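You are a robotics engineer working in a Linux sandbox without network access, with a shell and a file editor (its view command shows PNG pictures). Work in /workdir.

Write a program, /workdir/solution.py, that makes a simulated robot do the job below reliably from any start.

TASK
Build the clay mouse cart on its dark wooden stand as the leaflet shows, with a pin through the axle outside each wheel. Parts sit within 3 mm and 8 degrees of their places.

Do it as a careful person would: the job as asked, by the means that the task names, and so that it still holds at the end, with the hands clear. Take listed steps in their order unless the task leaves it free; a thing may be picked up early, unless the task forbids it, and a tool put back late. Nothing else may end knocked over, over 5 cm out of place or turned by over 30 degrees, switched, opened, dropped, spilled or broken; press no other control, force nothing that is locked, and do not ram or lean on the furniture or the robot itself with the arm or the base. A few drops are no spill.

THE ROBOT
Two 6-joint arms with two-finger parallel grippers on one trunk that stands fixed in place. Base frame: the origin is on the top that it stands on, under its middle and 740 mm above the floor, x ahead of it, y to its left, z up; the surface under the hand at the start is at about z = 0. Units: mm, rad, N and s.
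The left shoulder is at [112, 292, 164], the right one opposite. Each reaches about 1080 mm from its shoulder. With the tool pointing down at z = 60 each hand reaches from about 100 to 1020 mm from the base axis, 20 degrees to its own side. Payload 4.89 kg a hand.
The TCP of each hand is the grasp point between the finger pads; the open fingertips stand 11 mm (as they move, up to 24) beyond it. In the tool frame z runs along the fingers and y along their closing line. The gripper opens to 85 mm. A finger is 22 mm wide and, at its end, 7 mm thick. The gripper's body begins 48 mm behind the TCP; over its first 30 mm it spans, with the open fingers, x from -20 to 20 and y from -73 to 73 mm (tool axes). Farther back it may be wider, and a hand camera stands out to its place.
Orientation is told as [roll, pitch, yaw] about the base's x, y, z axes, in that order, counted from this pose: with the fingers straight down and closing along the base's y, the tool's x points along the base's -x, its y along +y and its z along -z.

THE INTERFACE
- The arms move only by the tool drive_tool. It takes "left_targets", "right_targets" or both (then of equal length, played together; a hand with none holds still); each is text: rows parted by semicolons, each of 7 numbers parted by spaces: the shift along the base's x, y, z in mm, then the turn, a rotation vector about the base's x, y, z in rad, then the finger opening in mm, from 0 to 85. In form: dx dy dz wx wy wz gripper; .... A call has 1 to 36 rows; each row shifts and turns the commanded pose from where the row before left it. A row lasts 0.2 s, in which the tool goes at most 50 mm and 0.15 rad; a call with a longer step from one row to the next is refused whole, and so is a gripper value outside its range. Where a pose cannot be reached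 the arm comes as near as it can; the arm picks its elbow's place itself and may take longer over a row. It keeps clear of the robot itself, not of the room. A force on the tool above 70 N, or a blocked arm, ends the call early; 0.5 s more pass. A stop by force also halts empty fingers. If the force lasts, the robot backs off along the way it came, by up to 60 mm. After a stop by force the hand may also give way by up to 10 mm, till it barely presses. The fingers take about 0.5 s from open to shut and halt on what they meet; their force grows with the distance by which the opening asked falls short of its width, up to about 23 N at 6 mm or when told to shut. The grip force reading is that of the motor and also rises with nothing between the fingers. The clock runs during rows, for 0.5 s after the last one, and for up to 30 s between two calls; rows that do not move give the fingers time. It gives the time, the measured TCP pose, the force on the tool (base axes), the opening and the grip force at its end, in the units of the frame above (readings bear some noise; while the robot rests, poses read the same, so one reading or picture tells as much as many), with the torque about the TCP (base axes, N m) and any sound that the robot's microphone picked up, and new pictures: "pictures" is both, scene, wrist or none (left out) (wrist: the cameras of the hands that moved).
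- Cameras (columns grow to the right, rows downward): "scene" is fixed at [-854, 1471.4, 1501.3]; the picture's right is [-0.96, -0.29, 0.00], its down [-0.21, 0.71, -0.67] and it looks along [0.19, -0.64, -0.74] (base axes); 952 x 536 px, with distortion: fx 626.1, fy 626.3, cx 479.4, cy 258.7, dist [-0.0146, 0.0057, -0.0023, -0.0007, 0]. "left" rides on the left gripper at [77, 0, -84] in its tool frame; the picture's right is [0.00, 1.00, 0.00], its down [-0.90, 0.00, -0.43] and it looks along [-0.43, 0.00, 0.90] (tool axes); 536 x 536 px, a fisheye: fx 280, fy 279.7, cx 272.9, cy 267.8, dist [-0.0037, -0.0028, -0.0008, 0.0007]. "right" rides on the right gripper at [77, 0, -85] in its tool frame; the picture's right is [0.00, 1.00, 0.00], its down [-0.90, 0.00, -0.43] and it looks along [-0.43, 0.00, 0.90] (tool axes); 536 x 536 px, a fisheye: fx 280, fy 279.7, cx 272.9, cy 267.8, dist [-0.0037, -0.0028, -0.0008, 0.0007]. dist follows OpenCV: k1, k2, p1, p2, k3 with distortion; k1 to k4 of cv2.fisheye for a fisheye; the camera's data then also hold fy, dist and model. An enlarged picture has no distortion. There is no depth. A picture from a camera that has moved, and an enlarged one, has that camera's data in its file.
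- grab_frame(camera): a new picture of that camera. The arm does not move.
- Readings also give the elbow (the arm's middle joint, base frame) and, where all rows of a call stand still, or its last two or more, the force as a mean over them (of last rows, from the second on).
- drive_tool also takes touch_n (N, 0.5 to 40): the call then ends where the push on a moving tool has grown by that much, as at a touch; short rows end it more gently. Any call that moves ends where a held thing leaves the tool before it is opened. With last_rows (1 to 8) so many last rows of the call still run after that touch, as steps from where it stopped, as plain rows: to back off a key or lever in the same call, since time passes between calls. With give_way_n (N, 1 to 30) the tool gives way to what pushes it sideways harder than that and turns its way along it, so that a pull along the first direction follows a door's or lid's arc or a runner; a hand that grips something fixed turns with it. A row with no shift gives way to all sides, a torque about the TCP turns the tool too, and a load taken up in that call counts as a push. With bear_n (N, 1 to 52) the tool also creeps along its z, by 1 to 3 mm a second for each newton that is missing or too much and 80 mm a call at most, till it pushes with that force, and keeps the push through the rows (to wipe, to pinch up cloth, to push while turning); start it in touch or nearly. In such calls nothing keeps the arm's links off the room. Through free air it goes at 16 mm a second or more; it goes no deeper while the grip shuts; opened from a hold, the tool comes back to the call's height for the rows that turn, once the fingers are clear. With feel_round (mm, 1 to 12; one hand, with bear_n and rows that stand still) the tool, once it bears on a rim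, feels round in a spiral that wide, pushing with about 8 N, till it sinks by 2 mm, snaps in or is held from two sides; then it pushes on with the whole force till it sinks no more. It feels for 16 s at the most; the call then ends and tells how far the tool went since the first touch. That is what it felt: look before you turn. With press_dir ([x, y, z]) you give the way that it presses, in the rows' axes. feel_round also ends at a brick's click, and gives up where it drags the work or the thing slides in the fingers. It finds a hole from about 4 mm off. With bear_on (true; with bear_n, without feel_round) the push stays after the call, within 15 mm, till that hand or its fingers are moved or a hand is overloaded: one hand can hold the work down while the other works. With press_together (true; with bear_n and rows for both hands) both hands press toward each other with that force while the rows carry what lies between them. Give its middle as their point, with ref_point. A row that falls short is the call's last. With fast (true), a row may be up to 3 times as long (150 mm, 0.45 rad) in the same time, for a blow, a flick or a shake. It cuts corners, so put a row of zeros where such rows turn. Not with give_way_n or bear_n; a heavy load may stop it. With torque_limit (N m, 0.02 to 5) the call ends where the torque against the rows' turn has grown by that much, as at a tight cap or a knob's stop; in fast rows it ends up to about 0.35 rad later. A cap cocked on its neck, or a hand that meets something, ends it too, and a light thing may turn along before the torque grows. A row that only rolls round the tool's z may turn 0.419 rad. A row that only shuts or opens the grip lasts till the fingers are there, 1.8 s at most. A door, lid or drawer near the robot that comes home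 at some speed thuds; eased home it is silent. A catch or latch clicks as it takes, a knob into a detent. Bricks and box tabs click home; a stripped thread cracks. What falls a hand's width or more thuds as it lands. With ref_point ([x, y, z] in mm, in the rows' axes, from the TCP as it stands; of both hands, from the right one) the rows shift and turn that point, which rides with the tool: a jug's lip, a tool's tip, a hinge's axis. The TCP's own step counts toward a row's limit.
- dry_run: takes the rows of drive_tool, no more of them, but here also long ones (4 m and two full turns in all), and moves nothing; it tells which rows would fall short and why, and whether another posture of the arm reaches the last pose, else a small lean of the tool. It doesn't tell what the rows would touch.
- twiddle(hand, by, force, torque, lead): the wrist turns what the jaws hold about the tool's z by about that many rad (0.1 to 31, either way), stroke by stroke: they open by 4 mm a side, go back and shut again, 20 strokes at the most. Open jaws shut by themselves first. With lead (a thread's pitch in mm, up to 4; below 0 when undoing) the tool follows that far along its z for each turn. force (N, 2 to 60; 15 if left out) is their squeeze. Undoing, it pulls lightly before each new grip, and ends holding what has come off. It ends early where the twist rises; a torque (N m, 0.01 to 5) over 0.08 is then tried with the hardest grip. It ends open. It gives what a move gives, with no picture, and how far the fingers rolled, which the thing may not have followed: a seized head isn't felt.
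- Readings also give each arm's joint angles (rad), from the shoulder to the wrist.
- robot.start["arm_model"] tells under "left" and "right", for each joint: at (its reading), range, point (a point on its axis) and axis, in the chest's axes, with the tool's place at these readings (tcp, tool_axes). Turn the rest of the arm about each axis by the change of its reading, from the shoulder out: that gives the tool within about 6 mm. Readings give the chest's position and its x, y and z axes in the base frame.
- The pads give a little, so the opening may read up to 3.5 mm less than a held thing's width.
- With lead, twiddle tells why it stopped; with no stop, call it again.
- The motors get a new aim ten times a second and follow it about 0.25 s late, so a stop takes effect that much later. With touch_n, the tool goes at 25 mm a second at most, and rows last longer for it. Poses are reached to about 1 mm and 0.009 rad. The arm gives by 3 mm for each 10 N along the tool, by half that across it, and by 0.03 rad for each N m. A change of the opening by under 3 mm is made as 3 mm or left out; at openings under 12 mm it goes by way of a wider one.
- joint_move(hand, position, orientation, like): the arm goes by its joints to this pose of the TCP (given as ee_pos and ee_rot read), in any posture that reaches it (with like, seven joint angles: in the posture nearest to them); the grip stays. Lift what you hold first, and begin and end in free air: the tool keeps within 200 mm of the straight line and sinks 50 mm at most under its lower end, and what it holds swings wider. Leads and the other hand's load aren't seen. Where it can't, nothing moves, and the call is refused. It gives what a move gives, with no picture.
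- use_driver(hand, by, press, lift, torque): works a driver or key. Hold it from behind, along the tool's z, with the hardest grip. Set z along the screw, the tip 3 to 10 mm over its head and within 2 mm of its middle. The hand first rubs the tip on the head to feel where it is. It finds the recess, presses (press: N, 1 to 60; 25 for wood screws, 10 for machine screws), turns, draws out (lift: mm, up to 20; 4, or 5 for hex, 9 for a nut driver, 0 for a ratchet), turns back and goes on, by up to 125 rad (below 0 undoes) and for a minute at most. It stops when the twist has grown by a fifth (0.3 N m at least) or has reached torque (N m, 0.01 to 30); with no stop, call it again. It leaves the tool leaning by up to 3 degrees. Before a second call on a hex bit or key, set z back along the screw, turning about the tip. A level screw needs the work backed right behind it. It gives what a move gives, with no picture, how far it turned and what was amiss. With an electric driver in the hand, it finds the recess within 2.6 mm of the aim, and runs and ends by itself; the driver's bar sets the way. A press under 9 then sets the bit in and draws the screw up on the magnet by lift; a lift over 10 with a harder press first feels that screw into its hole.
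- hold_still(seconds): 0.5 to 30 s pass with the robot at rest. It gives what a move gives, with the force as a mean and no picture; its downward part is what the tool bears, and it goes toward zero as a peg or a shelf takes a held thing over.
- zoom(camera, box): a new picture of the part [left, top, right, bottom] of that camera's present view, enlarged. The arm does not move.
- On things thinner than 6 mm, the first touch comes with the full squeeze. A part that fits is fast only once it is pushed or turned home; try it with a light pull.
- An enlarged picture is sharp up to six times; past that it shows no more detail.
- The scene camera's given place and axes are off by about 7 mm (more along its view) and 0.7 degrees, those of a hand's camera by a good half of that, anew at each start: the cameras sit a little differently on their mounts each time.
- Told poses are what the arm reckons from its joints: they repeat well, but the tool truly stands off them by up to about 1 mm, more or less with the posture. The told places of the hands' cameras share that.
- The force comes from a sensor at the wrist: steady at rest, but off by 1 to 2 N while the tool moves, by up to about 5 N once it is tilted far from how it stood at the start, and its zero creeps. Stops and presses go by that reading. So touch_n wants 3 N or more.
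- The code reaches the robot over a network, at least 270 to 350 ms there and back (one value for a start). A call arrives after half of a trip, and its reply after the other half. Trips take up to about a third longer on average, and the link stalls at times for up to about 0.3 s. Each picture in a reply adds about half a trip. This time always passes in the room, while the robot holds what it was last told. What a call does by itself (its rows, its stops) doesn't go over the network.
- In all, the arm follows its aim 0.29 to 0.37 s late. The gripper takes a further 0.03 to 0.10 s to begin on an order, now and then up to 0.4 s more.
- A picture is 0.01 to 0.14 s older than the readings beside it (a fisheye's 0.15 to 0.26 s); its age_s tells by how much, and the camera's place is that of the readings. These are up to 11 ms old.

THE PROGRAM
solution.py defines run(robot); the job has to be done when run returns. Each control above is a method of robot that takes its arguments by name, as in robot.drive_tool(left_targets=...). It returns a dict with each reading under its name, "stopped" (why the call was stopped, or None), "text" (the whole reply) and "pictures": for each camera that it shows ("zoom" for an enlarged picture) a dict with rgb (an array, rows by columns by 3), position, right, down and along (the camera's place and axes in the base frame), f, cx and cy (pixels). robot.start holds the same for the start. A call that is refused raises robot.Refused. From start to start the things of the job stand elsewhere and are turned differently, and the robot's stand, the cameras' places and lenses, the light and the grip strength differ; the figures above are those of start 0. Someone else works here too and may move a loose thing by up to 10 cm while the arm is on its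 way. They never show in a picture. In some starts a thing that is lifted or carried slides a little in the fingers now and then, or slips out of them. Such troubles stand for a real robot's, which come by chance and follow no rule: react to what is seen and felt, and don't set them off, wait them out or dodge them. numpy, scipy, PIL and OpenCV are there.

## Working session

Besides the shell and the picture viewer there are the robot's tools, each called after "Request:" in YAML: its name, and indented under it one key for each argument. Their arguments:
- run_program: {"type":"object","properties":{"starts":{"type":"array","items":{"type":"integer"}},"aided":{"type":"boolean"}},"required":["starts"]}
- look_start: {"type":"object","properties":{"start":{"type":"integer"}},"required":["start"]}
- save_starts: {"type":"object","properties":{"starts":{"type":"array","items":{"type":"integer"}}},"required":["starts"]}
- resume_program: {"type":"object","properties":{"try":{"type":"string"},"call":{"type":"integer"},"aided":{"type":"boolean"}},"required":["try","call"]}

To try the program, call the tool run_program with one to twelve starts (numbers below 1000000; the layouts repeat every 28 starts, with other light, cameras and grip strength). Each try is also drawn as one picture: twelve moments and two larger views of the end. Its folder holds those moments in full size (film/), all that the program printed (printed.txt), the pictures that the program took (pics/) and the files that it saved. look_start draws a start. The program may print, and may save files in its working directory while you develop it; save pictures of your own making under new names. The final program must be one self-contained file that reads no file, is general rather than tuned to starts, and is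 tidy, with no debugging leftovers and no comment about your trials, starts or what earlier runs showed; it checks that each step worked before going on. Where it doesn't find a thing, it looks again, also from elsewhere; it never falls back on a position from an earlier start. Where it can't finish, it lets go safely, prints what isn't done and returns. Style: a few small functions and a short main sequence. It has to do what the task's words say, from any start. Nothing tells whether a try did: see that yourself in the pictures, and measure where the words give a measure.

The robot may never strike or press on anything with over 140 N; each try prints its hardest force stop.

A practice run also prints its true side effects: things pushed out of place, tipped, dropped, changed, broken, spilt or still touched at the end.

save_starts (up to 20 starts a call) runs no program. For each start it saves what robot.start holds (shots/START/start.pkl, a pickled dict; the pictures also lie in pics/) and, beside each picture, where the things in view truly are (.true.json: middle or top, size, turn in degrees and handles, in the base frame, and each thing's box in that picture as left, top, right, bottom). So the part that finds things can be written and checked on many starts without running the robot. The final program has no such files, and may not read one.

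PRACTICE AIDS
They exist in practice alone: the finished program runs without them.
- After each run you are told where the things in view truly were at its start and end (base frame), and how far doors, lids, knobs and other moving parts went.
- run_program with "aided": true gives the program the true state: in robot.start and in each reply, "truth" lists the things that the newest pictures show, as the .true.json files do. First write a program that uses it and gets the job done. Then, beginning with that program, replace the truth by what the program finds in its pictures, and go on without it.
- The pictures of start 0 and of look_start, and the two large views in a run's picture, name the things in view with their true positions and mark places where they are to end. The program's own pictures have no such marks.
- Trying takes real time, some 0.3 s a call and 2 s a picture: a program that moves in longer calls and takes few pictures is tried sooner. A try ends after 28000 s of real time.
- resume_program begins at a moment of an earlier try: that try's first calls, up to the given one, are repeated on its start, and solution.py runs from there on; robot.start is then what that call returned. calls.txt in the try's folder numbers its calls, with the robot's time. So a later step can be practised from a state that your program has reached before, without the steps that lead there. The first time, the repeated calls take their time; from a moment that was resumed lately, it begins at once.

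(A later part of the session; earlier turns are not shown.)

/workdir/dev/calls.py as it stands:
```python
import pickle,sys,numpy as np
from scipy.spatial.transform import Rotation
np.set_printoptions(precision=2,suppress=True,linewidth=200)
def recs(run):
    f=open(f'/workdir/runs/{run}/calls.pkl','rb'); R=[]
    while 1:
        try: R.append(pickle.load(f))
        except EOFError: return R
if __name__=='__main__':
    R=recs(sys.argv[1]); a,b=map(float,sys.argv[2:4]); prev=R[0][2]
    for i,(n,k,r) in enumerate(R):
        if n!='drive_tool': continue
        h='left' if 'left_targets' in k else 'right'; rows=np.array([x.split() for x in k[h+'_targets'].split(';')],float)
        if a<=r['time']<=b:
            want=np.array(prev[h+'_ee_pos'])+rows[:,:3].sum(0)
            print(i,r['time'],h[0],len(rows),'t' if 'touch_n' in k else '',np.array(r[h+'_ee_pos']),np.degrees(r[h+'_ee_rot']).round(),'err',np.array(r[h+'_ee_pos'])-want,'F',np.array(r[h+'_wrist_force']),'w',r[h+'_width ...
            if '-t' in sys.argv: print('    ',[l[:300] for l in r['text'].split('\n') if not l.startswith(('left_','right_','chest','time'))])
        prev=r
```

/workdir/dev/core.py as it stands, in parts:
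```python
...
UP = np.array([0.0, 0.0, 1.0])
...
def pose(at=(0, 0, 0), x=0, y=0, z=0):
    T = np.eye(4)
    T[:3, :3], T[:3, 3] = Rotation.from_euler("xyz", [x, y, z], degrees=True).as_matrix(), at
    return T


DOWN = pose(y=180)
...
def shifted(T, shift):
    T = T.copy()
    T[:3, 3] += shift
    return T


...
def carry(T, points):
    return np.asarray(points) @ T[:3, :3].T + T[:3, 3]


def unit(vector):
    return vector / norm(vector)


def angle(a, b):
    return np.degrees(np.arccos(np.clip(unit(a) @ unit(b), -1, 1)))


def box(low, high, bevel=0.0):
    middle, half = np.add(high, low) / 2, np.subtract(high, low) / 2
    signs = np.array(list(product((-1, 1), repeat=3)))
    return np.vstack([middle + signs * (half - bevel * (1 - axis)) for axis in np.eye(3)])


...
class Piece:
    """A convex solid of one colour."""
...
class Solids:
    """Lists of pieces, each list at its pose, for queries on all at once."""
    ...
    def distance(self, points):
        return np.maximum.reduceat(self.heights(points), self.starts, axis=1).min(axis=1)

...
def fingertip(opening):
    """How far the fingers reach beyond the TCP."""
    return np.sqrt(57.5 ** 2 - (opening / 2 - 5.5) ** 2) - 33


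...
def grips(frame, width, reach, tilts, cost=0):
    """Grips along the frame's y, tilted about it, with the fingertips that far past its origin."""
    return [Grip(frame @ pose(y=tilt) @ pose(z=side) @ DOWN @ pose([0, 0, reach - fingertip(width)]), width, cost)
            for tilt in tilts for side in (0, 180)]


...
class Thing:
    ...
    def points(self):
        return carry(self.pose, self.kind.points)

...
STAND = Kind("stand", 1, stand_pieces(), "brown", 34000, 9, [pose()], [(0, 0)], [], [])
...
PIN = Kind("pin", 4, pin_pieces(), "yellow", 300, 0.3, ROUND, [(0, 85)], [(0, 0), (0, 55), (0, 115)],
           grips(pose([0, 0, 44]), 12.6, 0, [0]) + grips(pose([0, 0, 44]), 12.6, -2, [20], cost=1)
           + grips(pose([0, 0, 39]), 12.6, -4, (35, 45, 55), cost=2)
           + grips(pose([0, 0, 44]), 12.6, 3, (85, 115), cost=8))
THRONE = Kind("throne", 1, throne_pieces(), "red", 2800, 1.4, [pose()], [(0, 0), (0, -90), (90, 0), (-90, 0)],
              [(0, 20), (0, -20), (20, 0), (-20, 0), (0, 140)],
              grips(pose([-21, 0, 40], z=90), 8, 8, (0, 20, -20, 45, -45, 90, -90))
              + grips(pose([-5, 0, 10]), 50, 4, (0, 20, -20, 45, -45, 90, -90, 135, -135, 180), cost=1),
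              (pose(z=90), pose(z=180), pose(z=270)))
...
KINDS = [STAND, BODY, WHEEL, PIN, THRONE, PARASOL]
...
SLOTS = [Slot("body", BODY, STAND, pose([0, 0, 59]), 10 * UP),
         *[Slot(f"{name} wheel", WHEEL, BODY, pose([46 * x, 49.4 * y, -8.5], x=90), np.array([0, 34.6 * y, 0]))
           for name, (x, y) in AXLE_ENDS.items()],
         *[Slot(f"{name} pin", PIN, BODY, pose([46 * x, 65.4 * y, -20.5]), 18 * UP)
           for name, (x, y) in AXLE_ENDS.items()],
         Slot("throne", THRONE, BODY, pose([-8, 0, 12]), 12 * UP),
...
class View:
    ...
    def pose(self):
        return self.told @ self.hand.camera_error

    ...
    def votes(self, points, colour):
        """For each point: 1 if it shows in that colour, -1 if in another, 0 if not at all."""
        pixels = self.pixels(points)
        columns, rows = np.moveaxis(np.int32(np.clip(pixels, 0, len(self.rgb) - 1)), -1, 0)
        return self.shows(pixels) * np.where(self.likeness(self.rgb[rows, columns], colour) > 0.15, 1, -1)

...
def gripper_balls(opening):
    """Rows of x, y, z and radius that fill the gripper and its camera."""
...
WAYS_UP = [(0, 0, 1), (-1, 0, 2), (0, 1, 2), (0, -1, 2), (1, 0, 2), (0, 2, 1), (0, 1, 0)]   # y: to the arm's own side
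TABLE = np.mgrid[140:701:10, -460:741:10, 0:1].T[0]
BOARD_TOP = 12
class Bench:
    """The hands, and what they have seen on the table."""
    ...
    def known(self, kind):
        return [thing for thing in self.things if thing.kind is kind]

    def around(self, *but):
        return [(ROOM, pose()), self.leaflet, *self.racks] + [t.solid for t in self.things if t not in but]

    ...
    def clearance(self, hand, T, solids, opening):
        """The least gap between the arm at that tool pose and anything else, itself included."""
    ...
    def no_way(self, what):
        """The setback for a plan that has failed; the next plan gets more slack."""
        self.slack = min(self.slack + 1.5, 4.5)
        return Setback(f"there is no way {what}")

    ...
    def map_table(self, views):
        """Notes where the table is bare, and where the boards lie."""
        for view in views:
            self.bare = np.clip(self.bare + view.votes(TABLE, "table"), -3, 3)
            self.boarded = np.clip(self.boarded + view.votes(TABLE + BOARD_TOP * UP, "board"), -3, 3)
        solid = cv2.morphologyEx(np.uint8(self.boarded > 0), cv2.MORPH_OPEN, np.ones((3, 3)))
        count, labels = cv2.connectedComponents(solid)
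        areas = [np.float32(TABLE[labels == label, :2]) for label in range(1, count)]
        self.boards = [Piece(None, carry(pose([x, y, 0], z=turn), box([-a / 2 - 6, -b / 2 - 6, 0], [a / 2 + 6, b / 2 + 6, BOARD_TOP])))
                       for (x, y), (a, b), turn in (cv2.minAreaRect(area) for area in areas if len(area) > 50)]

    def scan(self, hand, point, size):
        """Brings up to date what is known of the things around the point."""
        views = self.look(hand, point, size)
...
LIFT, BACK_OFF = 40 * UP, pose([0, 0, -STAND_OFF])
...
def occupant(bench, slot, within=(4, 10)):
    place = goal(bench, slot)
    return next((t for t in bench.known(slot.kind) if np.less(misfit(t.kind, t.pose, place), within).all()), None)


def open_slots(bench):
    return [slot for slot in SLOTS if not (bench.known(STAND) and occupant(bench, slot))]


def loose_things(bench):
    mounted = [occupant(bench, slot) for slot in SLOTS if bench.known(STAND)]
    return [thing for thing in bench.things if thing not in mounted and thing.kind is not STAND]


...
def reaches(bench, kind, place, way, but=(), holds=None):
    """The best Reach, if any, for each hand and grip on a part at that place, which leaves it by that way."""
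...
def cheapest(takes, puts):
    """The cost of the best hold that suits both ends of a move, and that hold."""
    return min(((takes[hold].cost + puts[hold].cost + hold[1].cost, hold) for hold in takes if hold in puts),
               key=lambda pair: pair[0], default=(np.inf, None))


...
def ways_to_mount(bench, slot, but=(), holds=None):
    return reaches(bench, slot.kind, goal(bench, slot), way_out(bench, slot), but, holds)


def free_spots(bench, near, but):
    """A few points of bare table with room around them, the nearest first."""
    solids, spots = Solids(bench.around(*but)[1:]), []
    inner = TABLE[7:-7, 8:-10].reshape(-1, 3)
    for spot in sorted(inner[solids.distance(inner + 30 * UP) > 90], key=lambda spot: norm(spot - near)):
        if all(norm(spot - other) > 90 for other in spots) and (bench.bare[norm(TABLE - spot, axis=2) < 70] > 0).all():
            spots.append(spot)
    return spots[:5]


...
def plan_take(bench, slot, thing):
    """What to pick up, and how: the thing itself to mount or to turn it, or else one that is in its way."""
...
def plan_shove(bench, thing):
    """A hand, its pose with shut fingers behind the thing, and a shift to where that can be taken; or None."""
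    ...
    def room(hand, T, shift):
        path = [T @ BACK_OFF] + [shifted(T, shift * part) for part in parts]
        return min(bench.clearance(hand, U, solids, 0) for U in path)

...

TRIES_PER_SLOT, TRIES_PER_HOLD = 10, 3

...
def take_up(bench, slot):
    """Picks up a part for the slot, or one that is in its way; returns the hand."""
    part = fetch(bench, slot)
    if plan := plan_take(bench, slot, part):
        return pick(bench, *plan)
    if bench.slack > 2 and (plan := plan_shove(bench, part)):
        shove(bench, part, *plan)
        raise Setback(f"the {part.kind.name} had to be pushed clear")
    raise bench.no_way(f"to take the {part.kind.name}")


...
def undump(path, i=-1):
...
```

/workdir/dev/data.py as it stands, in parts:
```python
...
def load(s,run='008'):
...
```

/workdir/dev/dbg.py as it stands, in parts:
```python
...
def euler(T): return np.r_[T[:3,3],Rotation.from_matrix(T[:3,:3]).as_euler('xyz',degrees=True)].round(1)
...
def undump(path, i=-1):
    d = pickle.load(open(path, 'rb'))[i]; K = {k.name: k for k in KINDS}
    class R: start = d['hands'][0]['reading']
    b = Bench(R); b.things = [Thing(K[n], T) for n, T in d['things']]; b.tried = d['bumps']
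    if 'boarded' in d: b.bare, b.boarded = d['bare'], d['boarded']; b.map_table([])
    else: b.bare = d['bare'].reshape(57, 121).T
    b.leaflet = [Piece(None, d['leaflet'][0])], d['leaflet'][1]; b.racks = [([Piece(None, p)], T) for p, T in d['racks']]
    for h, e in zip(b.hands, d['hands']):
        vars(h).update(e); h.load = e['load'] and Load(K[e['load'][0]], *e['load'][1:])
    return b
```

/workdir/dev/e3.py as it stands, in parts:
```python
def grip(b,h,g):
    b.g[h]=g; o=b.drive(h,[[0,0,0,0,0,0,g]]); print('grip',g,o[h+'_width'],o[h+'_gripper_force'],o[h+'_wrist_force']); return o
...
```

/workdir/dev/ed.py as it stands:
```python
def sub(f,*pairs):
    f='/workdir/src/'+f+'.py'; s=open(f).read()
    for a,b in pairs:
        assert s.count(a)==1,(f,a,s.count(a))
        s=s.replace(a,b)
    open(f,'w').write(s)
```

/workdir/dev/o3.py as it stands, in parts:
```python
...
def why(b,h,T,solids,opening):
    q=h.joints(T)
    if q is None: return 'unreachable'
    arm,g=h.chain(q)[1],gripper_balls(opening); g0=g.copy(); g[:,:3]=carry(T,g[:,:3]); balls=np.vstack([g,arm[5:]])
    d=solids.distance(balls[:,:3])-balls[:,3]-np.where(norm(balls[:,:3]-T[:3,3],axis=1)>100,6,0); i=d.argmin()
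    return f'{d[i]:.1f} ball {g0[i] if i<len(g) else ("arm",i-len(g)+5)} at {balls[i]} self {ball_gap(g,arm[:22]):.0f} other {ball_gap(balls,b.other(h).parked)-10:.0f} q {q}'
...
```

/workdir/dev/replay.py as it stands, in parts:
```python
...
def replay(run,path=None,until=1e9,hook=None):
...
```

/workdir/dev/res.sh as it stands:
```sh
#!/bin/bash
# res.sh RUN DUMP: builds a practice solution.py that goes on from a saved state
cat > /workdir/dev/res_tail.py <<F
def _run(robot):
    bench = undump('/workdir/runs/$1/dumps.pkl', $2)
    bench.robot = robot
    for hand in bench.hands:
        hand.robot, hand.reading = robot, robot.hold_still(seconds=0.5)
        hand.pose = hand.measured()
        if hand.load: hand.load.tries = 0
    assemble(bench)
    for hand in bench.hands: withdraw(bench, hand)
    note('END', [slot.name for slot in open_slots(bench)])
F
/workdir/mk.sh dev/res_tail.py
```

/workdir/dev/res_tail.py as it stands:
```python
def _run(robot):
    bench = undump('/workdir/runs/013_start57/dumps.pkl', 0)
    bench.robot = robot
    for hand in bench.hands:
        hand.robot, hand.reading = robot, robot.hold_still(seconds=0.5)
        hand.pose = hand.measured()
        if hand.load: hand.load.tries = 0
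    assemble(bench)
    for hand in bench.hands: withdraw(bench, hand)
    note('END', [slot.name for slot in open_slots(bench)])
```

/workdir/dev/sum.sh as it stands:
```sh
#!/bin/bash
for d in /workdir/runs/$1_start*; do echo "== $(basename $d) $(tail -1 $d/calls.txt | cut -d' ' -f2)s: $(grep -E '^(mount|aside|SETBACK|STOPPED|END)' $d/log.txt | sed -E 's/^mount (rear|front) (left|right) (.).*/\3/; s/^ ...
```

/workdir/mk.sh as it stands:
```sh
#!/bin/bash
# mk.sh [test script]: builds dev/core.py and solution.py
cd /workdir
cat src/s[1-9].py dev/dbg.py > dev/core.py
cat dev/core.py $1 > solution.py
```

View /tmp/a.png

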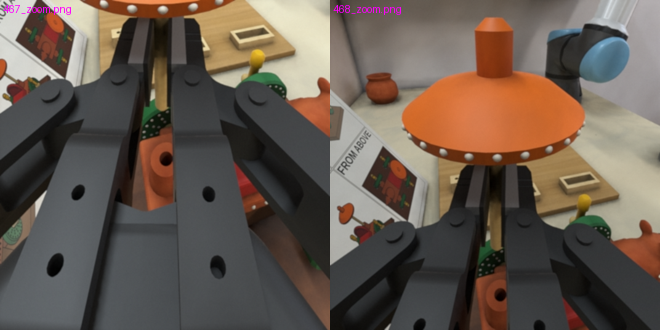

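```bash
cd /workdir/dev; export OMP_NUM_THREADS=1 OPENBLAS_NUM_THREADS=1; ls ../shots | tr '\n' ' '; cat > o12.py <<'E'
from o3 import *
import json,glob,os
def truth(s):
    for f in glob.glob(f'../shots/{s%28}/**/*scene*.true.json',recursive=True):
        j=json.load(open(f)); j=j if isinstance(j,list) else j.get('things',j); return [t for t in j if 'board' in t['name']]
print(truth(0))
for d in sorted(glob.glob('../runs/01[23]*')):
    s=int(d.split('start')[1]); tr=truth(s)
    if not tr or s==57: continue
    b=undump(d+'/dumps.pkl'); out=[]
    for t in tr:
        T=pose(t['middle'],z=t['turn'] if 'turn' in t else t['turned']); 
        for p in b.boards:
            L=carry(inv(T),p.points)
            if norm(L.mean(axis=0)[:2])<80: out.append(np.r_[L.max(axis=0)[:2],-L.min(axis=0)[:2]].round()-np.tile(np.array(t['size'][:2])/2,2))
    print(s,*out)
E
python o12.py 2>&1 | cut -c1-420
```

```text
0 1 10 11 12 13 14 15 16 17 18 19 2 20 21 22 23 24 25 26 27 28 29 3 4 5 56 6 7 8 9 [{'name': 'parasol board', 'centre': [388.0, -115.0, 17.0], 'size': [210.0, 280.0, 34.0], 'yaw': -90.0, 'tilt': 0, 'foot_top_z': [0.0, 34.0], 'box': [233, 135, 327, 181]}, {'name': 'cart body board', 'centre': [358.0, 370.0, 16.0], 'size': [290.0, 280.0, 32.0], 'yaw': -95.0, 'tilt': 0, 'foot_top_z': [0.0, 32.0], 'box': [153, 207, 262, 293]}]
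Traceback (most recent call last):
  File "/workdir/dev/o12.py", line 12, in <module>
    T=pose(t['middle'],z=t['turn'] if 'turn' in t else t['turned']);
           ~^^^^^^^^^^
KeyError: 'middle'
```

```bash
cd /workdir/dev; export OMP_NUM_THREADS=1 OPENBLAS_NUM_THREADS=1; sed -i "s/pose(t\['middle'\],z=.*$/pose(t['centre'],z=t['yaw'])/; s/^print(truth(0))//" o12.py; python o12.py 2>&1 | cut -c1-420
```

```text
31 [9. 1. 3. 1.] [14.  7. 17. 10.]
32 [-4. -2.  6.  4.] [11.  4.  8.  6.]
35 [-4. -2.  6.  4.] [ 6. -2. -4.  4.]
36 [3. 4. 3. 4.] [-4. -2.  6.  4.]
37 [ 6. -2. -4.  4.] [ 5. -2.  7.  4.]
38 [14. 12.  9. 11.] [-4. -2.  6.  4.]
39 [-4. -2.  6. -6.] [ 6. -2. -4. -6.]
40 [ 6. -2.  6.  4.] [11.  8.  6.  0.]
41 [-4. -2.  6.  4.] [12.  1.  4.  7.]
43 [-4. -2.  6.  4.] [11.  4.  5.  5.]
46 [15.  7. 11.  7.] [ 6. -2. -4.  4.]
54 [13.  5.  4.  4.] [ 9.  2. 13.  8.]
19 [ 6. -2.  6.  4.] [10.  6. 14.  3.]
21 [ 6. -2. -4. -6.] [-4. -2.  6.  4.]
24 [-4. -2.  6. -6.] [ 6. -2. -4.  4.]
25 [2. 7. 4. 1.] [-1. -2.  7. -2.]
35 [ 6. -2.  6.  4.] [ 6. -2. -4.  4.]
37 [ 6. -2. -4.  4.] [ 5. -2.  7.  4.]
54 [13.  5.  4.  4.] [5. 5. 7. 6.]
60 [ 6. -2.  6.  4.] [11.  5.  8.  5.]
69 [-4. -2.  6.  4.] [12.  1.  4.  7.]
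71 [-4. -2.  6.  4.] [11.  5.  4.  5.]
78 [-4. -2.  6.  4.] [ 7. -1. -1. -2.]
```

```bash
cd /workdir/dev; export OMP_NUM_THREADS=1 OPENBLAS_NUM_THREADS=1; cat > o13.py <<'E'
from replay import *
import json,cv2
def truth(s):
    for f in glob.glob(f'/workdir/shots/{s%28}/**/*scene*.true.json',recursive=True):
        j=json.load(open(f)); j=j if isinstance(j,list) else j.get('things',j); return [t for t in j if 'board' in t['name']]
np.set_printoptions(precision=0,suppress=True)
for run in sys.argv[1:]:
    s=int(run.split('start')[1]); G=np.mgrid[140:701:5,-460:741:5,0:1].T[0]; V=np.zeros(G.shape[:2]); n=[0]
    def hook(m):
        mt=m.Bench.map_table
        def spy(b,views):
            mt(b,views); n[0]+=1
            for v in views: V[:]=np.clip(V+v.votes(G+12*m.UP,'board'),-3,3)
            if n[0] in (3,7,12):
                c,lab=cv2.connectedComponents(cv2.morphologyEx(np.uint8(V>0),cv2.MORPH_OPEN,np.ones((5,5)))); out=[]
                for l in range(1,c):
                    a=np.float32(G[lab==l,:2])
                    if len(a)<200: continue
                    P=np.c_[cv2.boxPoints(cv2.minAreaRect(a)),np.zeros(4)]
                    for t in truth(s):
                        L=m.carry(np.linalg.inv(m.pose(t['centre'],z=t['yaw'])),P)
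                        if np.linalg.norm(L.mean(axis=0)[:2])<120: out.append(np.r_[L.max(axis=0)[:2],-L.min(axis=0)[:2]]-np.tile(np.array(t['size'][:2])/2,2))
                print(s,n[0],*out,flush=True)
        m.Bench.map_table=spy
    replay(run,until=480,hook=hook)
E
(timeout 560 python o13.py 013_start54 013_start25 013_start78 > /tmp/o1.txt 2>&1 &) ; timeout 560 python o13.py 013_start21 013_start19 013_start71 > /tmp/o2.txt 2>&1; sleep 5; cat /tmp/o1.txt /tmp/o2.txt
```

```text
54 3 [3. 1. 2. 1.] [ 1. -0.  1. -2.]
54 7 [-1. -4.  1. -2.] [ 8. -1. -1. -0.]
54 12 [-1. -4.  2. -1.] [ 3. -1. -1.  0.]
25 3 [-2. -3.  1. -3.] [ 1.  0. -2. -1.]
25 7 [-2. -3.  1. -3.] [ 1.  0. -2. -1.]
25 12 [-2.  2.  1. -3.] [ 1.  0. -2. -1.]
78 3 [-5. -3. -5. -2.] [ 1. -3. -2. -3.]
78 7 [-5. -3.  0. -2.] [ 1. -3. -2. -3.]
78 12 [-5. -3.  0. -2.] [ 1. -3. -2. -3.]
21 3 [-5. -3.  0. -7.] [-5. -3. -5. -7.]
21 7 [-5. -3.  0. -7.] [ 0. -3. -5. -7.]
21 12 [-5. -3.  0. -7.] [ 0. -3. -5. -7.]
19 3 [-5. -3. -5. -7.] [-2. -0. -1. -2.]
19 7 [-5. -3.  0. -7.] [7. 4. 3. 1.]
19 12 [-5. -3.  0. -2.] [7. 4. 3. 1.]
71 3 [-5. -3. -5. -7.] [-0. -1. -2. -2.]
71 7 [-5. -3.  0. -7.] [ 6. -1. -2. -2.]
71 12 [-5. -3.  0. -2.] [ 6.  1. -1. -0.]
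```

```bash
cd /workdir/dev; export OMP_NUM_THREADS=1 OPENBLAS_NUM_THREADS=1; cat > e10.py <<'E'
from ed import sub
sub('s4',("np.mgrid[140:701:10, -460:741:10, 0:1]","np.mgrid[140:701:5, -460:741:5, 0:1]"),
("""        solid = cv2.morphologyEx(np.uint8(self.boarded > 0), cv2.MORPH_OPEN, np.ones((3, 3)))
        count, labels = cv2.connectedComponents(solid)
        areas = [np.float32(TABLE[labels == label, :2]) for label in range(1, count)]
        self.boards = [Piece(None, carry(pose([x, y, 0], z=turn), box([-a / 2 - 6, -b / 2 - 6, 0], [a / 2 + 6, b / 2 + 6, BOARD_TOP])))
                       for (x, y), (a, b), turn in (cv2.minAreaRect(area) for area in areas if len(area) > 50)]
""","""        count, labels = cv2.connectedComponents(
            cv2.morphologyEx(np.uint8(self.boarded > 0), cv2.MORPH_OPEN, np.ones((5, 5))))
        areas = [np.float32(TABLE[labels == label, :2]) for label in range(1, count)]
        outlines = [cv2.boxPoints((middle, np.add(size, 7), turn))
                    for middle, size, turn in (cv2.minAreaRect(area) for area in areas if len(area) > 200)]
        self.boards = [Piece(None, *[np.c_[corners, [z] * 4] for z in (0, BOARD_TOP)]) for corners in outlines]
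"""),
("min(self.slack + 1.5, 4.5)","min(self.slack + 1.5, 3)"))
sub('s5',("inner = TABLE[7:-7, 8:-10]","inner = TABLE[14:-14:3, 16:-20:3]"),
("return min(bench.clearance(hand, U, solids, 0) for U in path)","return min(bench.clearance(hand, U, solids, 0) for U in path) - bench.slack"))
sub('s6',("TRIES_PER_HOLD = 10, 3","TRIES_PER_HOLD = 14, 3"),("if bench.slack > 2 and (plan","if bench.slack and (plan"))
s=open('dbg.py').read().replace("b.bare, b.boarded = d['bare'], d['boarded'];","b.bare, b.boarded = [cv2.resize(d[k], TABLE.shape[1::-1]) for k in ('bare', 'boarded')];"); open('dbg.py','w').write(s)
E
python e10.py; cd ..; ./mk.sh; cd dev; cat > o11.py <<'E'
from o3 import *
import time
b=undump('../runs/013_start54/dumps.pkl',3); pin=[t for t in loose_things(b) if t.kind is PIN][0]; b.slack=1.5; print([p.points[:,:2].round().tolist() for p in b.boards][0])
t=time.time(); h,T,s=plan_shove(b,pin); print(time.time()-t,h.name,euler(T@DOWN),s); t=time.time(); print(free_spots(b,pin.middle,[]),time.time()-t)
E
python o11.py; cd ..; dev/res.sh 013_start57 0
```

```text
[[191.0, -166.0], [473.0, -180.0], [484.0, 38.0], [202.0, 52.0], [191.0, -166.0], [473.0, -180.0], [484.0, 38.0], [202.0, 52.0]]Traceback (most recent call last):
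  File "/workdir/dev/o11.py", line 4, in <module>
    t=time.time(); h,T,s=plan_shove(b,pin); print(time.time()-t,h.name,euler(T@DOWN),s); t=time.time(); print(free_spots(b,pin.middle,[]),time.time()-t)
                   ^^^^^
TypeError: cannot unpack non-iterable NoneType object
```

Request:
resume_program:
  try: "013_start57"
  call: 91

```text
start 57: the program ran to its end; ended at 1654 s after 655 calls; force stops 0; side effects: none; picture: runs/016_start57/film.png
truly, at the start (base frame, mm): wooden cart stand middle [311.0, 149.0, 35.0], turned -88.0 degrees; cart body middle [276.0, 496.0, 48.0], turned -148.0 degrees; green wheel middle [349.0, 312.0, 41.0], turned -177.0 degrees; yellow pin middle [435.0, 366.0, 42.0], turned -87.0 degrees; green wheel middle [359.0, 8.0, 42.0], turned -98.0 degrees; yellow pin middle [448.0, 10.0, 42.0], turned -90.0 degrees; green wheel middle [244.0, 307.0, 41.0], turned -177.0 degrees; yellow pin middle [438.0, 311.0, 42.0], turned -87.0 degrees; green wheel middle [254.0, 5.0, 41.0], turned -180.0 degrees; yellow pin middle [448.0, -45.0, 42.0], turned -90.0 degrees; red throne middle [202.0, -154.0, 38.0], turned -149.0 degrees; orange parasol middle [336.0, -56.0, 36.0], turned -19.0 degrees; leaflet middle [614.0, 200.0, 133.0], turned -95.0 degrees; parasol board middle [338.0, -65.0, 17.0], turned -90.0 degrees; cart body board middle [323.0, 421.0, 16.0], turned -87.0 degrees; cloth middle [326.0, 752.0, 26.0], its own corners [[323.0, 753.0, 1.0], [283.0, 845.0, 10.0], [275.0, 702.0, 16.0], [271.0, 649.0, 1.0]], 20% lying open
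truly, at the end (base frame, mm): wooden cart stand middle [311.0, 149.0, 35.0], turned -88.0 degrees; cart body middle [297.0, 149.0, 80.0], turned -88.0 degrees; green wheel middle [355.0, 199.0, 52.0], turned 2.0 degrees; yellow pin middle [263.0, 213.0, 69.0], turned -57.0 degrees; green wheel middle [358.0, 102.0, 52.0], turned 2.0 degrees; yellow pin middle [358.0, 85.0, 69.0], turned 31.0 degrees; green wheel middle [263.0, 197.0, 52.0], turned -179.0 degrees; yellow pin middle [353.0, 216.0, 69.0], turned 107.0 degrees; green wheel middle [266.0, 98.0, 52.0], turned -178.0 degrees; yellow pin middle [268.0, 82.0, 69.0], turned 138.0 degrees; red throne middle [318.0, 150.0, 100.0], turned -88.0 degrees; orange parasol middle [373.0, 150.0, 137.0], turned -37.0 degrees; cloth middle [326.0, 752.0, 26.0], its own corners [[323.0, 753.0, 1.0], [283.0, 845.0, 10.0], [275.0, 702.0, 16.0], [271.0, 649.0, 1.0]], 20% lying open; leaflet middle [515.0, -594.0, 513.0], turned -180.0 degrees; parasol board middle [338.0, -65.0, 17.0], turned -90.0 degrees; cart body board middle [323.0, 421.0, 16.0], turned -87.0 degrees
```

```bash
cd /workdir; grep -E '^(shove|pick|SET|aside|END)|weight' runs/016_start57/log.txt | cut -c1-100 | head -24; dev/sum.sh 016;  dev/res.sh 013_start54 1
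```

```text
aside True 0 [ 359.4 -295.6    2.6  -32.6   63.6    9.4] [ 392.7 -261.8   38.6   -0.     1.8 -135. ]
pick wheel left [362.   14.8  80.6  -8.6   4.2  -0.7] 14 34 309.8
  weight [0.4 0.1 0.5]
  weight [0.3 0.1 0.3]
pick wheel left [254.4   5.5  80.8  -0.3   0.1  -0.1] 14 34 388.5
  weight [0.2 0.4 0.1]
  weight [ 0.2 -0.2 -0.1]
pick wheel left [357.1 313.3  80.   -0.1  11.3   2.7] 14 34 459.3
  weight [ 0.3 -0.2 -0.2]
  weight [-0.2  0.1 -0.2]
pick wheel left [259.8 308.6  77.5  -0.1  22.2   2.4] 14 34 525.5
  weight [ 0.   0.3 -0.4]
  weight [ 0.3  0.2 -0.7]
pick pin left [448.2  11.2  80.9  -0.7   0.2  -5.1] 12.6 32.6 602.4
  weight [ 0.6  0.2 -0.3]
  weight [0.4 0.2 0.2]
pick pin left [ 448.5  -43.9   81.1    0.    -0.7 -136.7] 12.6 32.6 679.1
  weight [-0.3 -0.3 -0.7]
  weight [-0.3 -0.4 -0.1]
pick pin left [437.9 311.8  80.3   0.1  -0.4  77.2] 12.6 32.6 753.7
  weight [-0.1 -0.6 -0.2]
  weight [-0.1 -1.  -0.3]
pick pin left [ 435.   366.8   80.7    0.     0.4 -118.5] 12.6 32.6 821.3
  weight [ 0.  -0.2 -0.4]
== 016_start57 1653.4s: ASIDET w w w w p p p p STOPPED stopped in row 9 (left hand): the held thing left the tool; the commanded pose is now the measured one 920.0 [the throne did not come free] ASIDET ASIDET ASIDET ASIDET ASIDET ASIDET ASIDET ASIDET thro para END [] 
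```

```bash
cd /workdir; ./mk.sh; grep -E '^(shove|pick|SET|aside|END|plan|mount|  aside)' runs/016_start57/log.txt | sed -n '/plan throne/,$p' | cut -c1-135; cd dev; export OMP_NUM_THREADS=1 OPENBLAS_NUM_THREADS=1; python calls.py 016_start57 905 922 | cut -c1-150
```

```text
plan throne [ 202.8 -154.7   10.9    1.5    2.3  121.1] 10 30 5.2
pick throne left [ 213.7 -169.9   68.2    2.3   -1.5 -148.9] 8 28 885.2
SETBACK the throne did not come free [1, ('None', 899.2), ('stopped in row 9 (left hand): the held thing left the tool; ', 920.0)]
plan throne [ 232.5 -190.8   23.   -58.5  -89.7  167.7] 1 30 inf
  aside throne 1 True
pick throne right [ 231.8 -188.9   30.1   -0.3   45.1  109. ] 50 70 950.0
aside True 2 [ 418.3 -371.7   25.5   45.   -90.     0. ] [ 420.3 -370.    33.4   -0.1   45.1   44.8] 972.4
plan throne [ 419.2 -370.8   23.2  107.9  -89.6  -62.8] 2 30 inf
  aside throne 2 True
pick throne right [ 420.7 -369.4   30.3    0.5   44.9   45.4] 50 70 1017.1
aside True 3 [ 505.  -349.2   25.5   90.   -90.     0. ] [ 505.3 -346.3   32.4    0.1   45.    90. ] 1039.0
plan throne [ 503.8 -348.7   23.2   92.9  -89.6   -0. ] 2 30 inf
  aside throne 2 True
pick throne right [ 503.7 -346.6   30.3    0.6   45.    93.3] 50 70 1082.0
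aside True 4 [ 546.7 -266.7   25.5  135.   -90.     0. ] [ 545.7 -265.3   33.4    0.    44.9  135.1] 1106.2
plan throne [ 546.5 -265.6   22.9  114.5  -89.7   20. ] 4 30 inf
  aside throne 4 True
pick throne right [ 553.6 -272.7   35.    -0.3    0.1  -45.4] 50 70 1142.3
aside True 5 [ 550.  -154.2   25.5   90.   -90.     0. ] [ 549.8 -164.2   37.5   -0.1    0.1  -90.1] 1167.0
plan throne [ 551.2 -152.1   24.1  140.2  -89.1  -50. ] 4 30 inf
  aside throne 4 True
pick throne left [ 551.3 -162.2   36.    -0.6    0.7  -89.8] 50 70 930.2
aside True 6 [455.8 645.   25.5   0.  -90.    0. ] [ 446.3  645.    38.4   -0.1   -0.4 -180. ] 1248.0
plan throne [454.9 644.6  22.5  99.1 -89.3 -98.9] 2 30 inf
  aside throne 2 True
pick throne left [444.8 644.4  34.6   0.6  -0.1   0.2] 50 70 1297.5
aside True 7 [553.3 663.3  25.5  45.  -90.    0. ] [546.4 656.3  37.2   0.   -0.3  45. ] 1318.2
plan throne [ 552.   664.5   23.6  163.6  -89.2 -115.4] 1 30 inf
  aside throne 1 True
pick throne left [545.2 656.9  35.6   0.2  -0.8  48.3] 50 70 1363.2
aside True 8 [620.8 570.   25.5   0.  -90.    0. ] [610.2 570.   37.9  -0.2  -0.9   0.2] 1385.4
plan throne [ 623.1  574.7   23.1  148.1  -89.5 -144.1] 2 30 inf
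  aside throne 2 True
pick throne left [ 601.   573.1   30.    -0.4   45.4 -176.2] 50 70 1427.3
aside True 9 [535.  645.    0.6   0.    0.  -90. ] [535.1 637.7  22.9   0.4 -45.   89.8] 1452.1
plan throne [535.1 643.8  -1.8  -0.1   0.7 -89.8] 12 30 4.6
pick throne left [535.2 664.1  55.    0.7   0.1   0.2] 8 28 1505.4
mount throne [338.9 151.6 128.7   0.3  -0.6 -88.4] 28 3.8 1527.3
plan parasol [ 356.8 -297.9    0.8  -24.6   67.2   15.6] 22 30 3.9
pick parasol right [ 447.8 -217.3   57.5    6.1   39.1   47.6] 14 34 1577.2
mount parasol [370.  141.5 207.2  -0.9 -29.9  92.4] 34 2.3 1605.1
END []
325 907.0 l 33  [ 213.4 -168.3  162.3] [   3.   -1. -149.] err [-0.79 -0.15 -0.82] F [ 0.2 -0.5 -0.1] w 27.6  
326 910.2 l 3 t [ 214.5 -167.5  113.8] [   2.   -1. -149.] err [0.71 0.25 0.68] F [ 0.  -0.4  0.2] w 27.6  
328 913.9 l 11 t [ 214.4 -171.6   67.5] [   1.   -2. -149.] err [ 0.33 -0.48  0.15] F [-0.4  0.1  0.3] w 27.6  
330 915.8 l 1  [ 214.4 -171.5   67.6] [   1.   -2. -149.] err [0.  0.1 0.1] F [0.  0.  0.4] w 8.1  
331 917.6 l 4  [ 213.9 -171.3   77.8] [   1.   -2. -149.] err [-0.5  0.2  0.2] F [ 0.  -0.3 -1.1] w 8.1  
332 920.0 l 9  [ 214.6 -171.4  106.7] [   1.   -2. -149.] err [-0.09 -0.41 -0.69] F [ 0.2 -0.3  0.3] w 0.0 stopped in row 9  
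```

```bash
cd /workdir/dev; export OMP_NUM_THREADS=1 OPENBLAS_NUM_THREADS=1; cat > o14.py <<'E'
from o3 import *
b=undump('../runs/016_start57/dumps.pkl',4); b.tried=[]
for h in b.hands: h.load=None
print([ (i,euler(g.pose@DOWN)[3:].tolist()) for i,g in enumerate(THRONE.grips) if g.width>20][:14])
for spot in ([420,-370,0],[500,-250,0],[330,-260,0],[535,620,0]):
  for rest in THRONE.rests[1:3]:
    out=[]
    for z in range(0,360,45):
        T=pose(spot,*rest,z)@pose(-THRONE.middle); T=shifted(T,(0.5-carry(T,THRONE.points)[:,2].min())*UP)
        out.append(' '.join(h.name[0]+str(THRONE.grips.index(g)) for h,g in reaches(b,THRONE,T,LIFT)))
    print(spot,rest,out)
T=pose([500,-250,0],0,-90,0)@pose(-THRONE.middle); T=shifted(T,(0.5-carry(T,THRONE.points)[:,2].min())*UP)
s=Solids(b.around()+[(THRONE.pieces,T)])
for i,g in enumerate(THRONE.grips):
    U=T@g.pose
    if angle(U[:3,2],-UP)<50: print(i,euler(U@DOWN),why(b,b.right,U,s,g.width+20)[:110])
print(' '.join(h.name[0]+str(THRONE.grips.index(g)) for h,g in ways_to_mount(b,SLOTS[-2])))
E
python o14.py
```

```text
[(14, [0.0, -0.0, 0.0]), (15, [0.0, -0.0, 180.0]), (16, [0.0, 20.0, 0.0]), (17, [0.0, -20.0, 180.0]), (18, [0.0, -20.0, 0.0]), (19, [0.0, 20.0, 180.0]), (20, [0.0, 45.0, 0.0]), (21, [0.0, -45.0, 180.0]), (22, [0.0, -45.0, 0.0]), (23, [0.0, 45.0, 180.0]), (24, [-0.0, 90.0, 0.0]), (25, [180.0, -90.0, 0.0]), (26, [0.0, -90.0, 0.0]), (27, [-180.0, 90.0, 0.0])]
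[420, -370, 0] (0, -90) ['', 'r28 r29', '', 'r28 r29', '', 'r20 r21', '', 'r20 r21']
[420, -370, 0] (90, 0) ['', '', '', 'r6 r7', '', 'r6 r7', '', '']
[500, -250, 0] (0, -90) ['r24', 'r24 r25', 'r24 r25 r28 r29 l28 l29', 'r24 r25', 'r25', 'r24 r25', 'r24 r25', 'r24 r25']
[500, -250, 0] (90, 0) ['r10 r11', 'r10 r11', 'r11', 'r10 r11', 'r6 r7 r10 r11 l6 l7', 'r6 r7 r10 r11 l6', 'r6 r10', 'r10 r11']
[330, -260, 0] (0, -90) ['r24', 'r24 r25', 'r24 r25 r28 r29', 'r24 r25 r28 r29', 'r25', 'r20 r21 r24 r25', 'r20 r21 r24 r25 l20 l21', 'r20 r21 r24 r25']
[330, -260, 0] (90, 0) ['r10 r11', '', 'r11', 'r10 r11', 'r6 r7 r10 r11 l6 l7', 'r6 r7 r10 r11', 'r10', '']
[535, 620, 0] (0, -90) ['l20 l21 l24 l25', 'l20 l24', 'l20 l21 l24 l25 l28 l29', 'l24 l25 l28 l29', 'l24 l25 l28 l29', 'l25 l29', 'l20 l21 l24 l25 l28', 'l20 l21 l24 l25']
[535, 620, 0] (90, 0) ['l6 l7 l10 l11', 'l10 l11', 'l10 l11', 'l11', 'l6 l7 l10 l11', 'l6 l7 l10 l11', 'l6 l7 l10 l11', 'l6 l10']
20 [ 503.8 -250.    32.6    0.   -45.     0. ] -2.8 ball [ 81.   0. -99.  24.] at [ 376.48 -250.     45.31   24.  ] self 107 other 374 q [ 0.13  0.55  2.59  
21 [ 503.8 -250.    32.6    0.    45.   180. ] unreachable
24 [ 515.8 -250.    37.6    0.    -0.     0. ] 9.7 ball [-7.5  38.2  12.86  3.5 ] at [ 523.35 -211.8    24.74    3.5 ] self 196 other 366 q [ 0.08  0.26  2.1
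25 [ 515.8 -250.    37.6    0.    -0.   180. ] unreachable
28 [ 527.9 -250.    32.6    0.    45.     0. ] -67.1 ball ('arm', np.int64(29)) at [ 699.06 -250.    203.71   62.  ] self 178 other 405 q [ 0.06  0.65  1.54 
29 [ 527.9 -250.    32.6    0.   -45.   180. ] unreachable
r0 r1 r2 r3 r4 r5 r6 r7 r14 r15 r16 r17 r18 r19 l0 l1 l2 l3 l4 l5 l6 l7 l8 l9 l14 l15 l16 l17 l18 l19
```

```bash
cd /workdir/dev; export OMP_NUM_THREADS=1 OPENBLAS_NUM_THREADS=1; cat > e11.py <<'E'
from ed import sub
sub('s5',("""def plan_aside(""",'''def prospect(bench, slot, T, mounts, but):
    """The cost of mounting a part that lies at T; much more if it has to be turned once more before."""
    def tilt(grip):
        return min(angle((slot.pose @ twin @ grip.pose)[:3, 2], -UP) for twin in slot.kind.twins)

    cost = cheapest(reaches(bench, slot.kind, T, LIFT, but, list(mounts)), mounts)[0] if mounts else np.inf
    takes = reaches(bench, slot.kind, T, LIFT, but) if cost > 30 else {}
    return min([cost] + [30 + take.cost + tilt(take.grip) / 5 for take in takes.values()])


def plan_aside('''),
("""    slot = next((slot for slot in open_slots(bench) if slot.kind is kind), None)
    mounts = ways_to_mount(bench, slot, but) if slot else {}
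""","""    slot = next(slot for slot in open_slots(bench) + SLOTS if slot.kind is kind)
    mounts = ways_to_mount(bench, slot, but)
"""),
("""                again = cheapest(reaches(bench, kind, T, LIFT, but, list(mounts)), mounts)[0]
                cost += min(again, 30 + angle(T[:3, 2], UP) / 10)
""","""                cost += prospect(bench, slot, T, mounts, but)
"""),
("return spots[:5]","return spots[:7]"))
E
python e11.py; cd ..; ./mk.sh; cd dev; cat > t4.py <<'E'
"""t4.py KIND N SEED: plans (no robot) for a part lying at a random spot of a saved state"""
from o3 import *
import sys,time,glob
core.note=lambda *a:None
K={k.name:k for k in KINDS}[sys.argv[1]]; rng=np.random.default_rng(int(sys.argv[3]))
runs=[r for r in sorted(glob.glob('../runs/013*')) if r[-2:] not in ('54','57')]
for n in range(int(sys.argv[2])):
    b=undump(rng.choice(runs)+'/dumps.pkl'); b.tried=[]
    for h in b.hands: h.pose=h.home
    i=max(j for j,s in enumerate(SLOTS) if s.kind is K); gone=[occupant(b,s) for s in SLOTS[i:]]; b.things=[t for t in b.things if t not in gone]
    st=b.known(STAND)[0].middle; sol=Solids(b.around()[1:]); brd=Solids([(b.boards,pose())]); base=Solids([(STAND.pieces[:1],b.known(STAND)[0].pose)])
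    while 1:
        rest=K.rests[rng.integers(len(K.rests))]; T=pose(np.r_[st[:2]+rng.normal(size=2)*[90,170],0],*rest,rng.uniform(0,360))@pose(-K.middle)
        P=carry(T,K.points); F=P*[1,1,0]+5*UP; on=[(brd.distance(F)<0).mean(),(base.distance(F)<0).mean()]
        if any(0<o<0.8 for o in on): continue
        z=12 if on[0] else 15.5 if on[1] else 0; T=shifted(T,(z+0.3-P[:,2].min())*UP); P=carry(T,K.points)
        if sol.distance(P+UP).min()>0 and 170<P[:,0].mean()<620: break
    th=Thing(K,T); b.things.append(th); out=[]; t0=time.time(); slot=SLOTS[i]; head=f"{(th.middle-st*[1,1,0]).round()} z{z} {rest}"
    for it in range(10):
        plan=plan_take(b,slot,th)
        if not plan:
            p=b.slack and plan_shove(b,th)
            if p: th.pose=shifted(th.pose,p[2]-15*unit(p[2])); out.append('shove%.0f'%(norm(p[2])-15))
            elif b.slack==3: out.append('FAIL'); break
            else: b.no_way(''); out.append('-')
            continue
        thing,take=plan; hold=take.hand,take.grip; b.things.remove(thing)
        put=ways_to_mount(b,slot,holds=[hold]).get(hold) if thing.kind is K else None
        if put: out.append('mount%d'%K.grips.index(take.grip)); break
        put=plan_aside(b,thing.kind,{hold:take},thing.middle)[1]; b.slack=0
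        if not put: out.append('FAILaside'); break
        thing.pose=put.pose; b.things.append(thing); out.append('aside%d'%thing.kind.grips.index(take.grip))
    print(head,' '.join(out),'%.0fs'%(time.time()-t0),flush=True)
E
(timeout 570 python t4.py throne 24 1 > /tmp/o1.txt 2>&1 &) ; timeout 570 python t4.py pin 24 1 > /tmp/o2.txt 2>&1; sleep 3; cat /tmp/o1.txt; echo; cat /tmp/o2.txt
```

```text
[ 20. 360.  37.] z12 (90, 0) mount6 1s
[-148.   28.   25.] z0 (90, 0) - - FAIL 25s
[ 23. 208.  37.] z12 (-90, 0) mount8 1s
[ -31. -252.   37.] z12 (0, -90) aside20 mount1 5s
[  95. -383.   26.] z0 (0, 0) mount1 1s
[ 60. 259.  37.] z12 (0, -90) aside21 mount1 4s
[ 56. 433.  25.] z0 (0, -90) aside28 aside25 aside21 mount5 15s
[   1. -191.   37.] z12 (-90, 0) aside12 mount8 4s
[178.  36.  25.] z0 (0, -90) aside25 aside21 mount0 13s
[   8. -264.   38.] z12 (0, 0) mount0 1s
[   4. -275.   38.] z12 (0, 0) mount4 1s
[  -2. -215.   37.] z12 (90, 0) aside10 mount7 3s
[  47. -194.   37.] z12 (90, 0) mount6 1s
[ -54. -262.   37.] z12 (-90, 0) mount8 1s
[ 60. 303.  37.] z12 (0, -90) aside21 mount1 4s
[ -10. -238.   37.] z12 (-90, 0) aside12 mount8 4s
[ 85. 193.  37.] z12 (90, 0) aside10 mount6 4s
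[ 144. -388.   25.] z0 (0, -90) aside25 aside20 mount1 11s
[  53. -223.   37.] z12 (0, -90) aside21 mount7 6s
[  64. -207.   37.] z12 (0, -90) aside21 mount1 5s
[ 11. 258.  37.] z12 (-90, 0) aside12 mount8 5s
[-43. 338.  37.] z12 (-90, 0) mount8 1s
[ -90. -388.   26.] z0 (0, 0) mount4 1s
[ -29. -200.   37.] z12 (-90, 0) mount8 3s

[-15. -82.  21.] z15.5 (0, 85) - - aside12 mount9 72s
[  4. -50.  21.] z15.5 (0, 85) - - FAIL 41s
[  91. -461.    5.] z0 (0, 85) - aside12 aside8 mount7 34s
[-16. -72.  21.] z15.5 (0, 85) - - FAIL 51s
[-11. 360.  17.] z12 (0, 85) aside10 mount9 14s
[-34. 347.  17.] z12 (0, 85) mount9 3s
[ -46. -280.   17.] z12 (0, 85) mount9 3s
[  10. -209.   17.] z12 (0, 85) mount9 2s
[  68. -280.   17.] z12 (0, 85) mount7 3s
[68. 43. 21.] z15.5 (0, 85) - - FAIL 65s
[-133.  -19.    5.] z0 (0, 85) aside11 mount9 14s
[-58.  -0.  21.] z15.5 (0, 85) - - FAIL 56s
[  30. -111.   17.] z12 (0, 85) mount9 3s
[-11. 114.  17.] z12 (0, 85) aside11 mount9 16s
[ -79. -257.   17.] z12 (0, 85) mount9 3s
[-17. 145.  17.] z12 (0, 85) - shove40 mount9 19s
[ 60. 259.  17.] z12 (0, 85) mount9 4s
[ -90. -213.   17.] z12 (0, 85) mount9 4s
[   1. -191.   17.] z12 (0, 85) mount9 3s
[131.  -9.   5.] z0 (0, 85) aside10 mount8 18s
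[-38. -39.  21.] z15.5 (0, 85) - - FAIL 48s
[  25. -197.   17.] z12 (0, 85) mount8 3s
[  16. -284.   17.] z12 (0, 85) mount9 3s
[ -52. -199.   17.] z12 (0, 85) - shove40 mount9 39s
```

```bash
cd /workdir/dev; export OMP_NUM_THREADS=1 OPENBLAS_NUM_THREADS=1; cat > e12.py <<'E'
from ed import sub
sub('s5',("""        frame = pose([*behind[:2], points[:, 2].min() + 4], z=np.degrees(np.arctan2(along[1], along[0])))
        for aside, x, y, z in product((0, 3, -3, 6, -6), (0, 10, -10), (0, -20), (0, 90, 180, 270)):
            yield frame @ pose([0, aside, 0], x, y) @ pose(z=z) @ DOWN @ pose([0, 0, -fingertip(0)])
""","""        frame = pose([*behind[:2], points[:, 2].min()], z=np.degrees(np.arctan2(along[1], along[0])))
        for aside, x, y, z in product((0, 4, -4), (0, 12, -12, 55, -55), (0, -20, -55), range(0, 360, 90)):
            T = frame @ pose([0, aside, 0], x, y) @ pose(z=z) @ DOWN @ pose([0, 0, -fingertip(0)])
            yield shifted(T, (frame[2, 3] + 6.5 - carry(T, gripper_balls(0)[:, :3])[:, 2].min()) * UP)
"""),
("""        path = [T @ BACK_OFF] + [shifted(T, shift * part) for part in parts]
        return min(bench.clearance(hand, U, solids, 0) for U in path) - bench.slack
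""","""        gap = 10
        for U in [shifted(T, shift * part) for part in parts] + [T @ BACK_OFF]:
            gap = gap > 0 and min(gap, bench.clearance(hand, U, solids, 0) - bench.slack)
        return gap
"""),
("key=lambda pair: pair[0])[:6]:\n        stroke","key=lambda pair: pair[0])[:20]:\n        stroke"))
E
python e12.py; cd ..; ./mk.sh; cd dev; (timeout 570 python t4.py pin 24 1 > /tmp/o1.txt 2>&1 &) ; timeout 280 python t4.py wheel 20 1 > /tmp/o2.txt 2>&1; timeout 290 python t4.py parasol 20 1 > /tmp/o3.txt 2>&1; sleep 3; for f in 1 2 3; do echo "file $f: $(wc -l < /tmp/o$f.txt) cases"; grep -E ' - |FAIL|Error|aside.*aside' /tmp/o$f.txt; done
```

```text
file 1: 24 cases
[-15. -82.  21.] z15.5 (0, 85) - shove40 mount9 38s
[  4. -50.  21.] z15.5 (0, 85) - - FAIL 38s
[  91. -461.    5.] z0 (0, 85) - aside12 aside8 mount7 45s
[-16. -72.  21.] z15.5 (0, 85) - shove120 mount9 21s
[68. 43. 21.] z15.5 (0, 85) - - FAIL 45s
[-58.  -0.  21.] z15.5 (0, 85) - - FAIL 34s
[-17. 145.  17.] z12 (0, 85) - shove40 mount9 15s
[-38. -39.  21.] z15.5 (0, 85) - - FAIL 29s
[ -52. -199.   17.] z12 (0, 85) - shove80 mount9 31s
file 2: 4 cases
[-58.  -0.  23.] z15.5 (0, 0) - - FAIL 36s
[-128.   57.    7.] z0 (0, 0) - mount6 26s
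file 3: 20 cases
```

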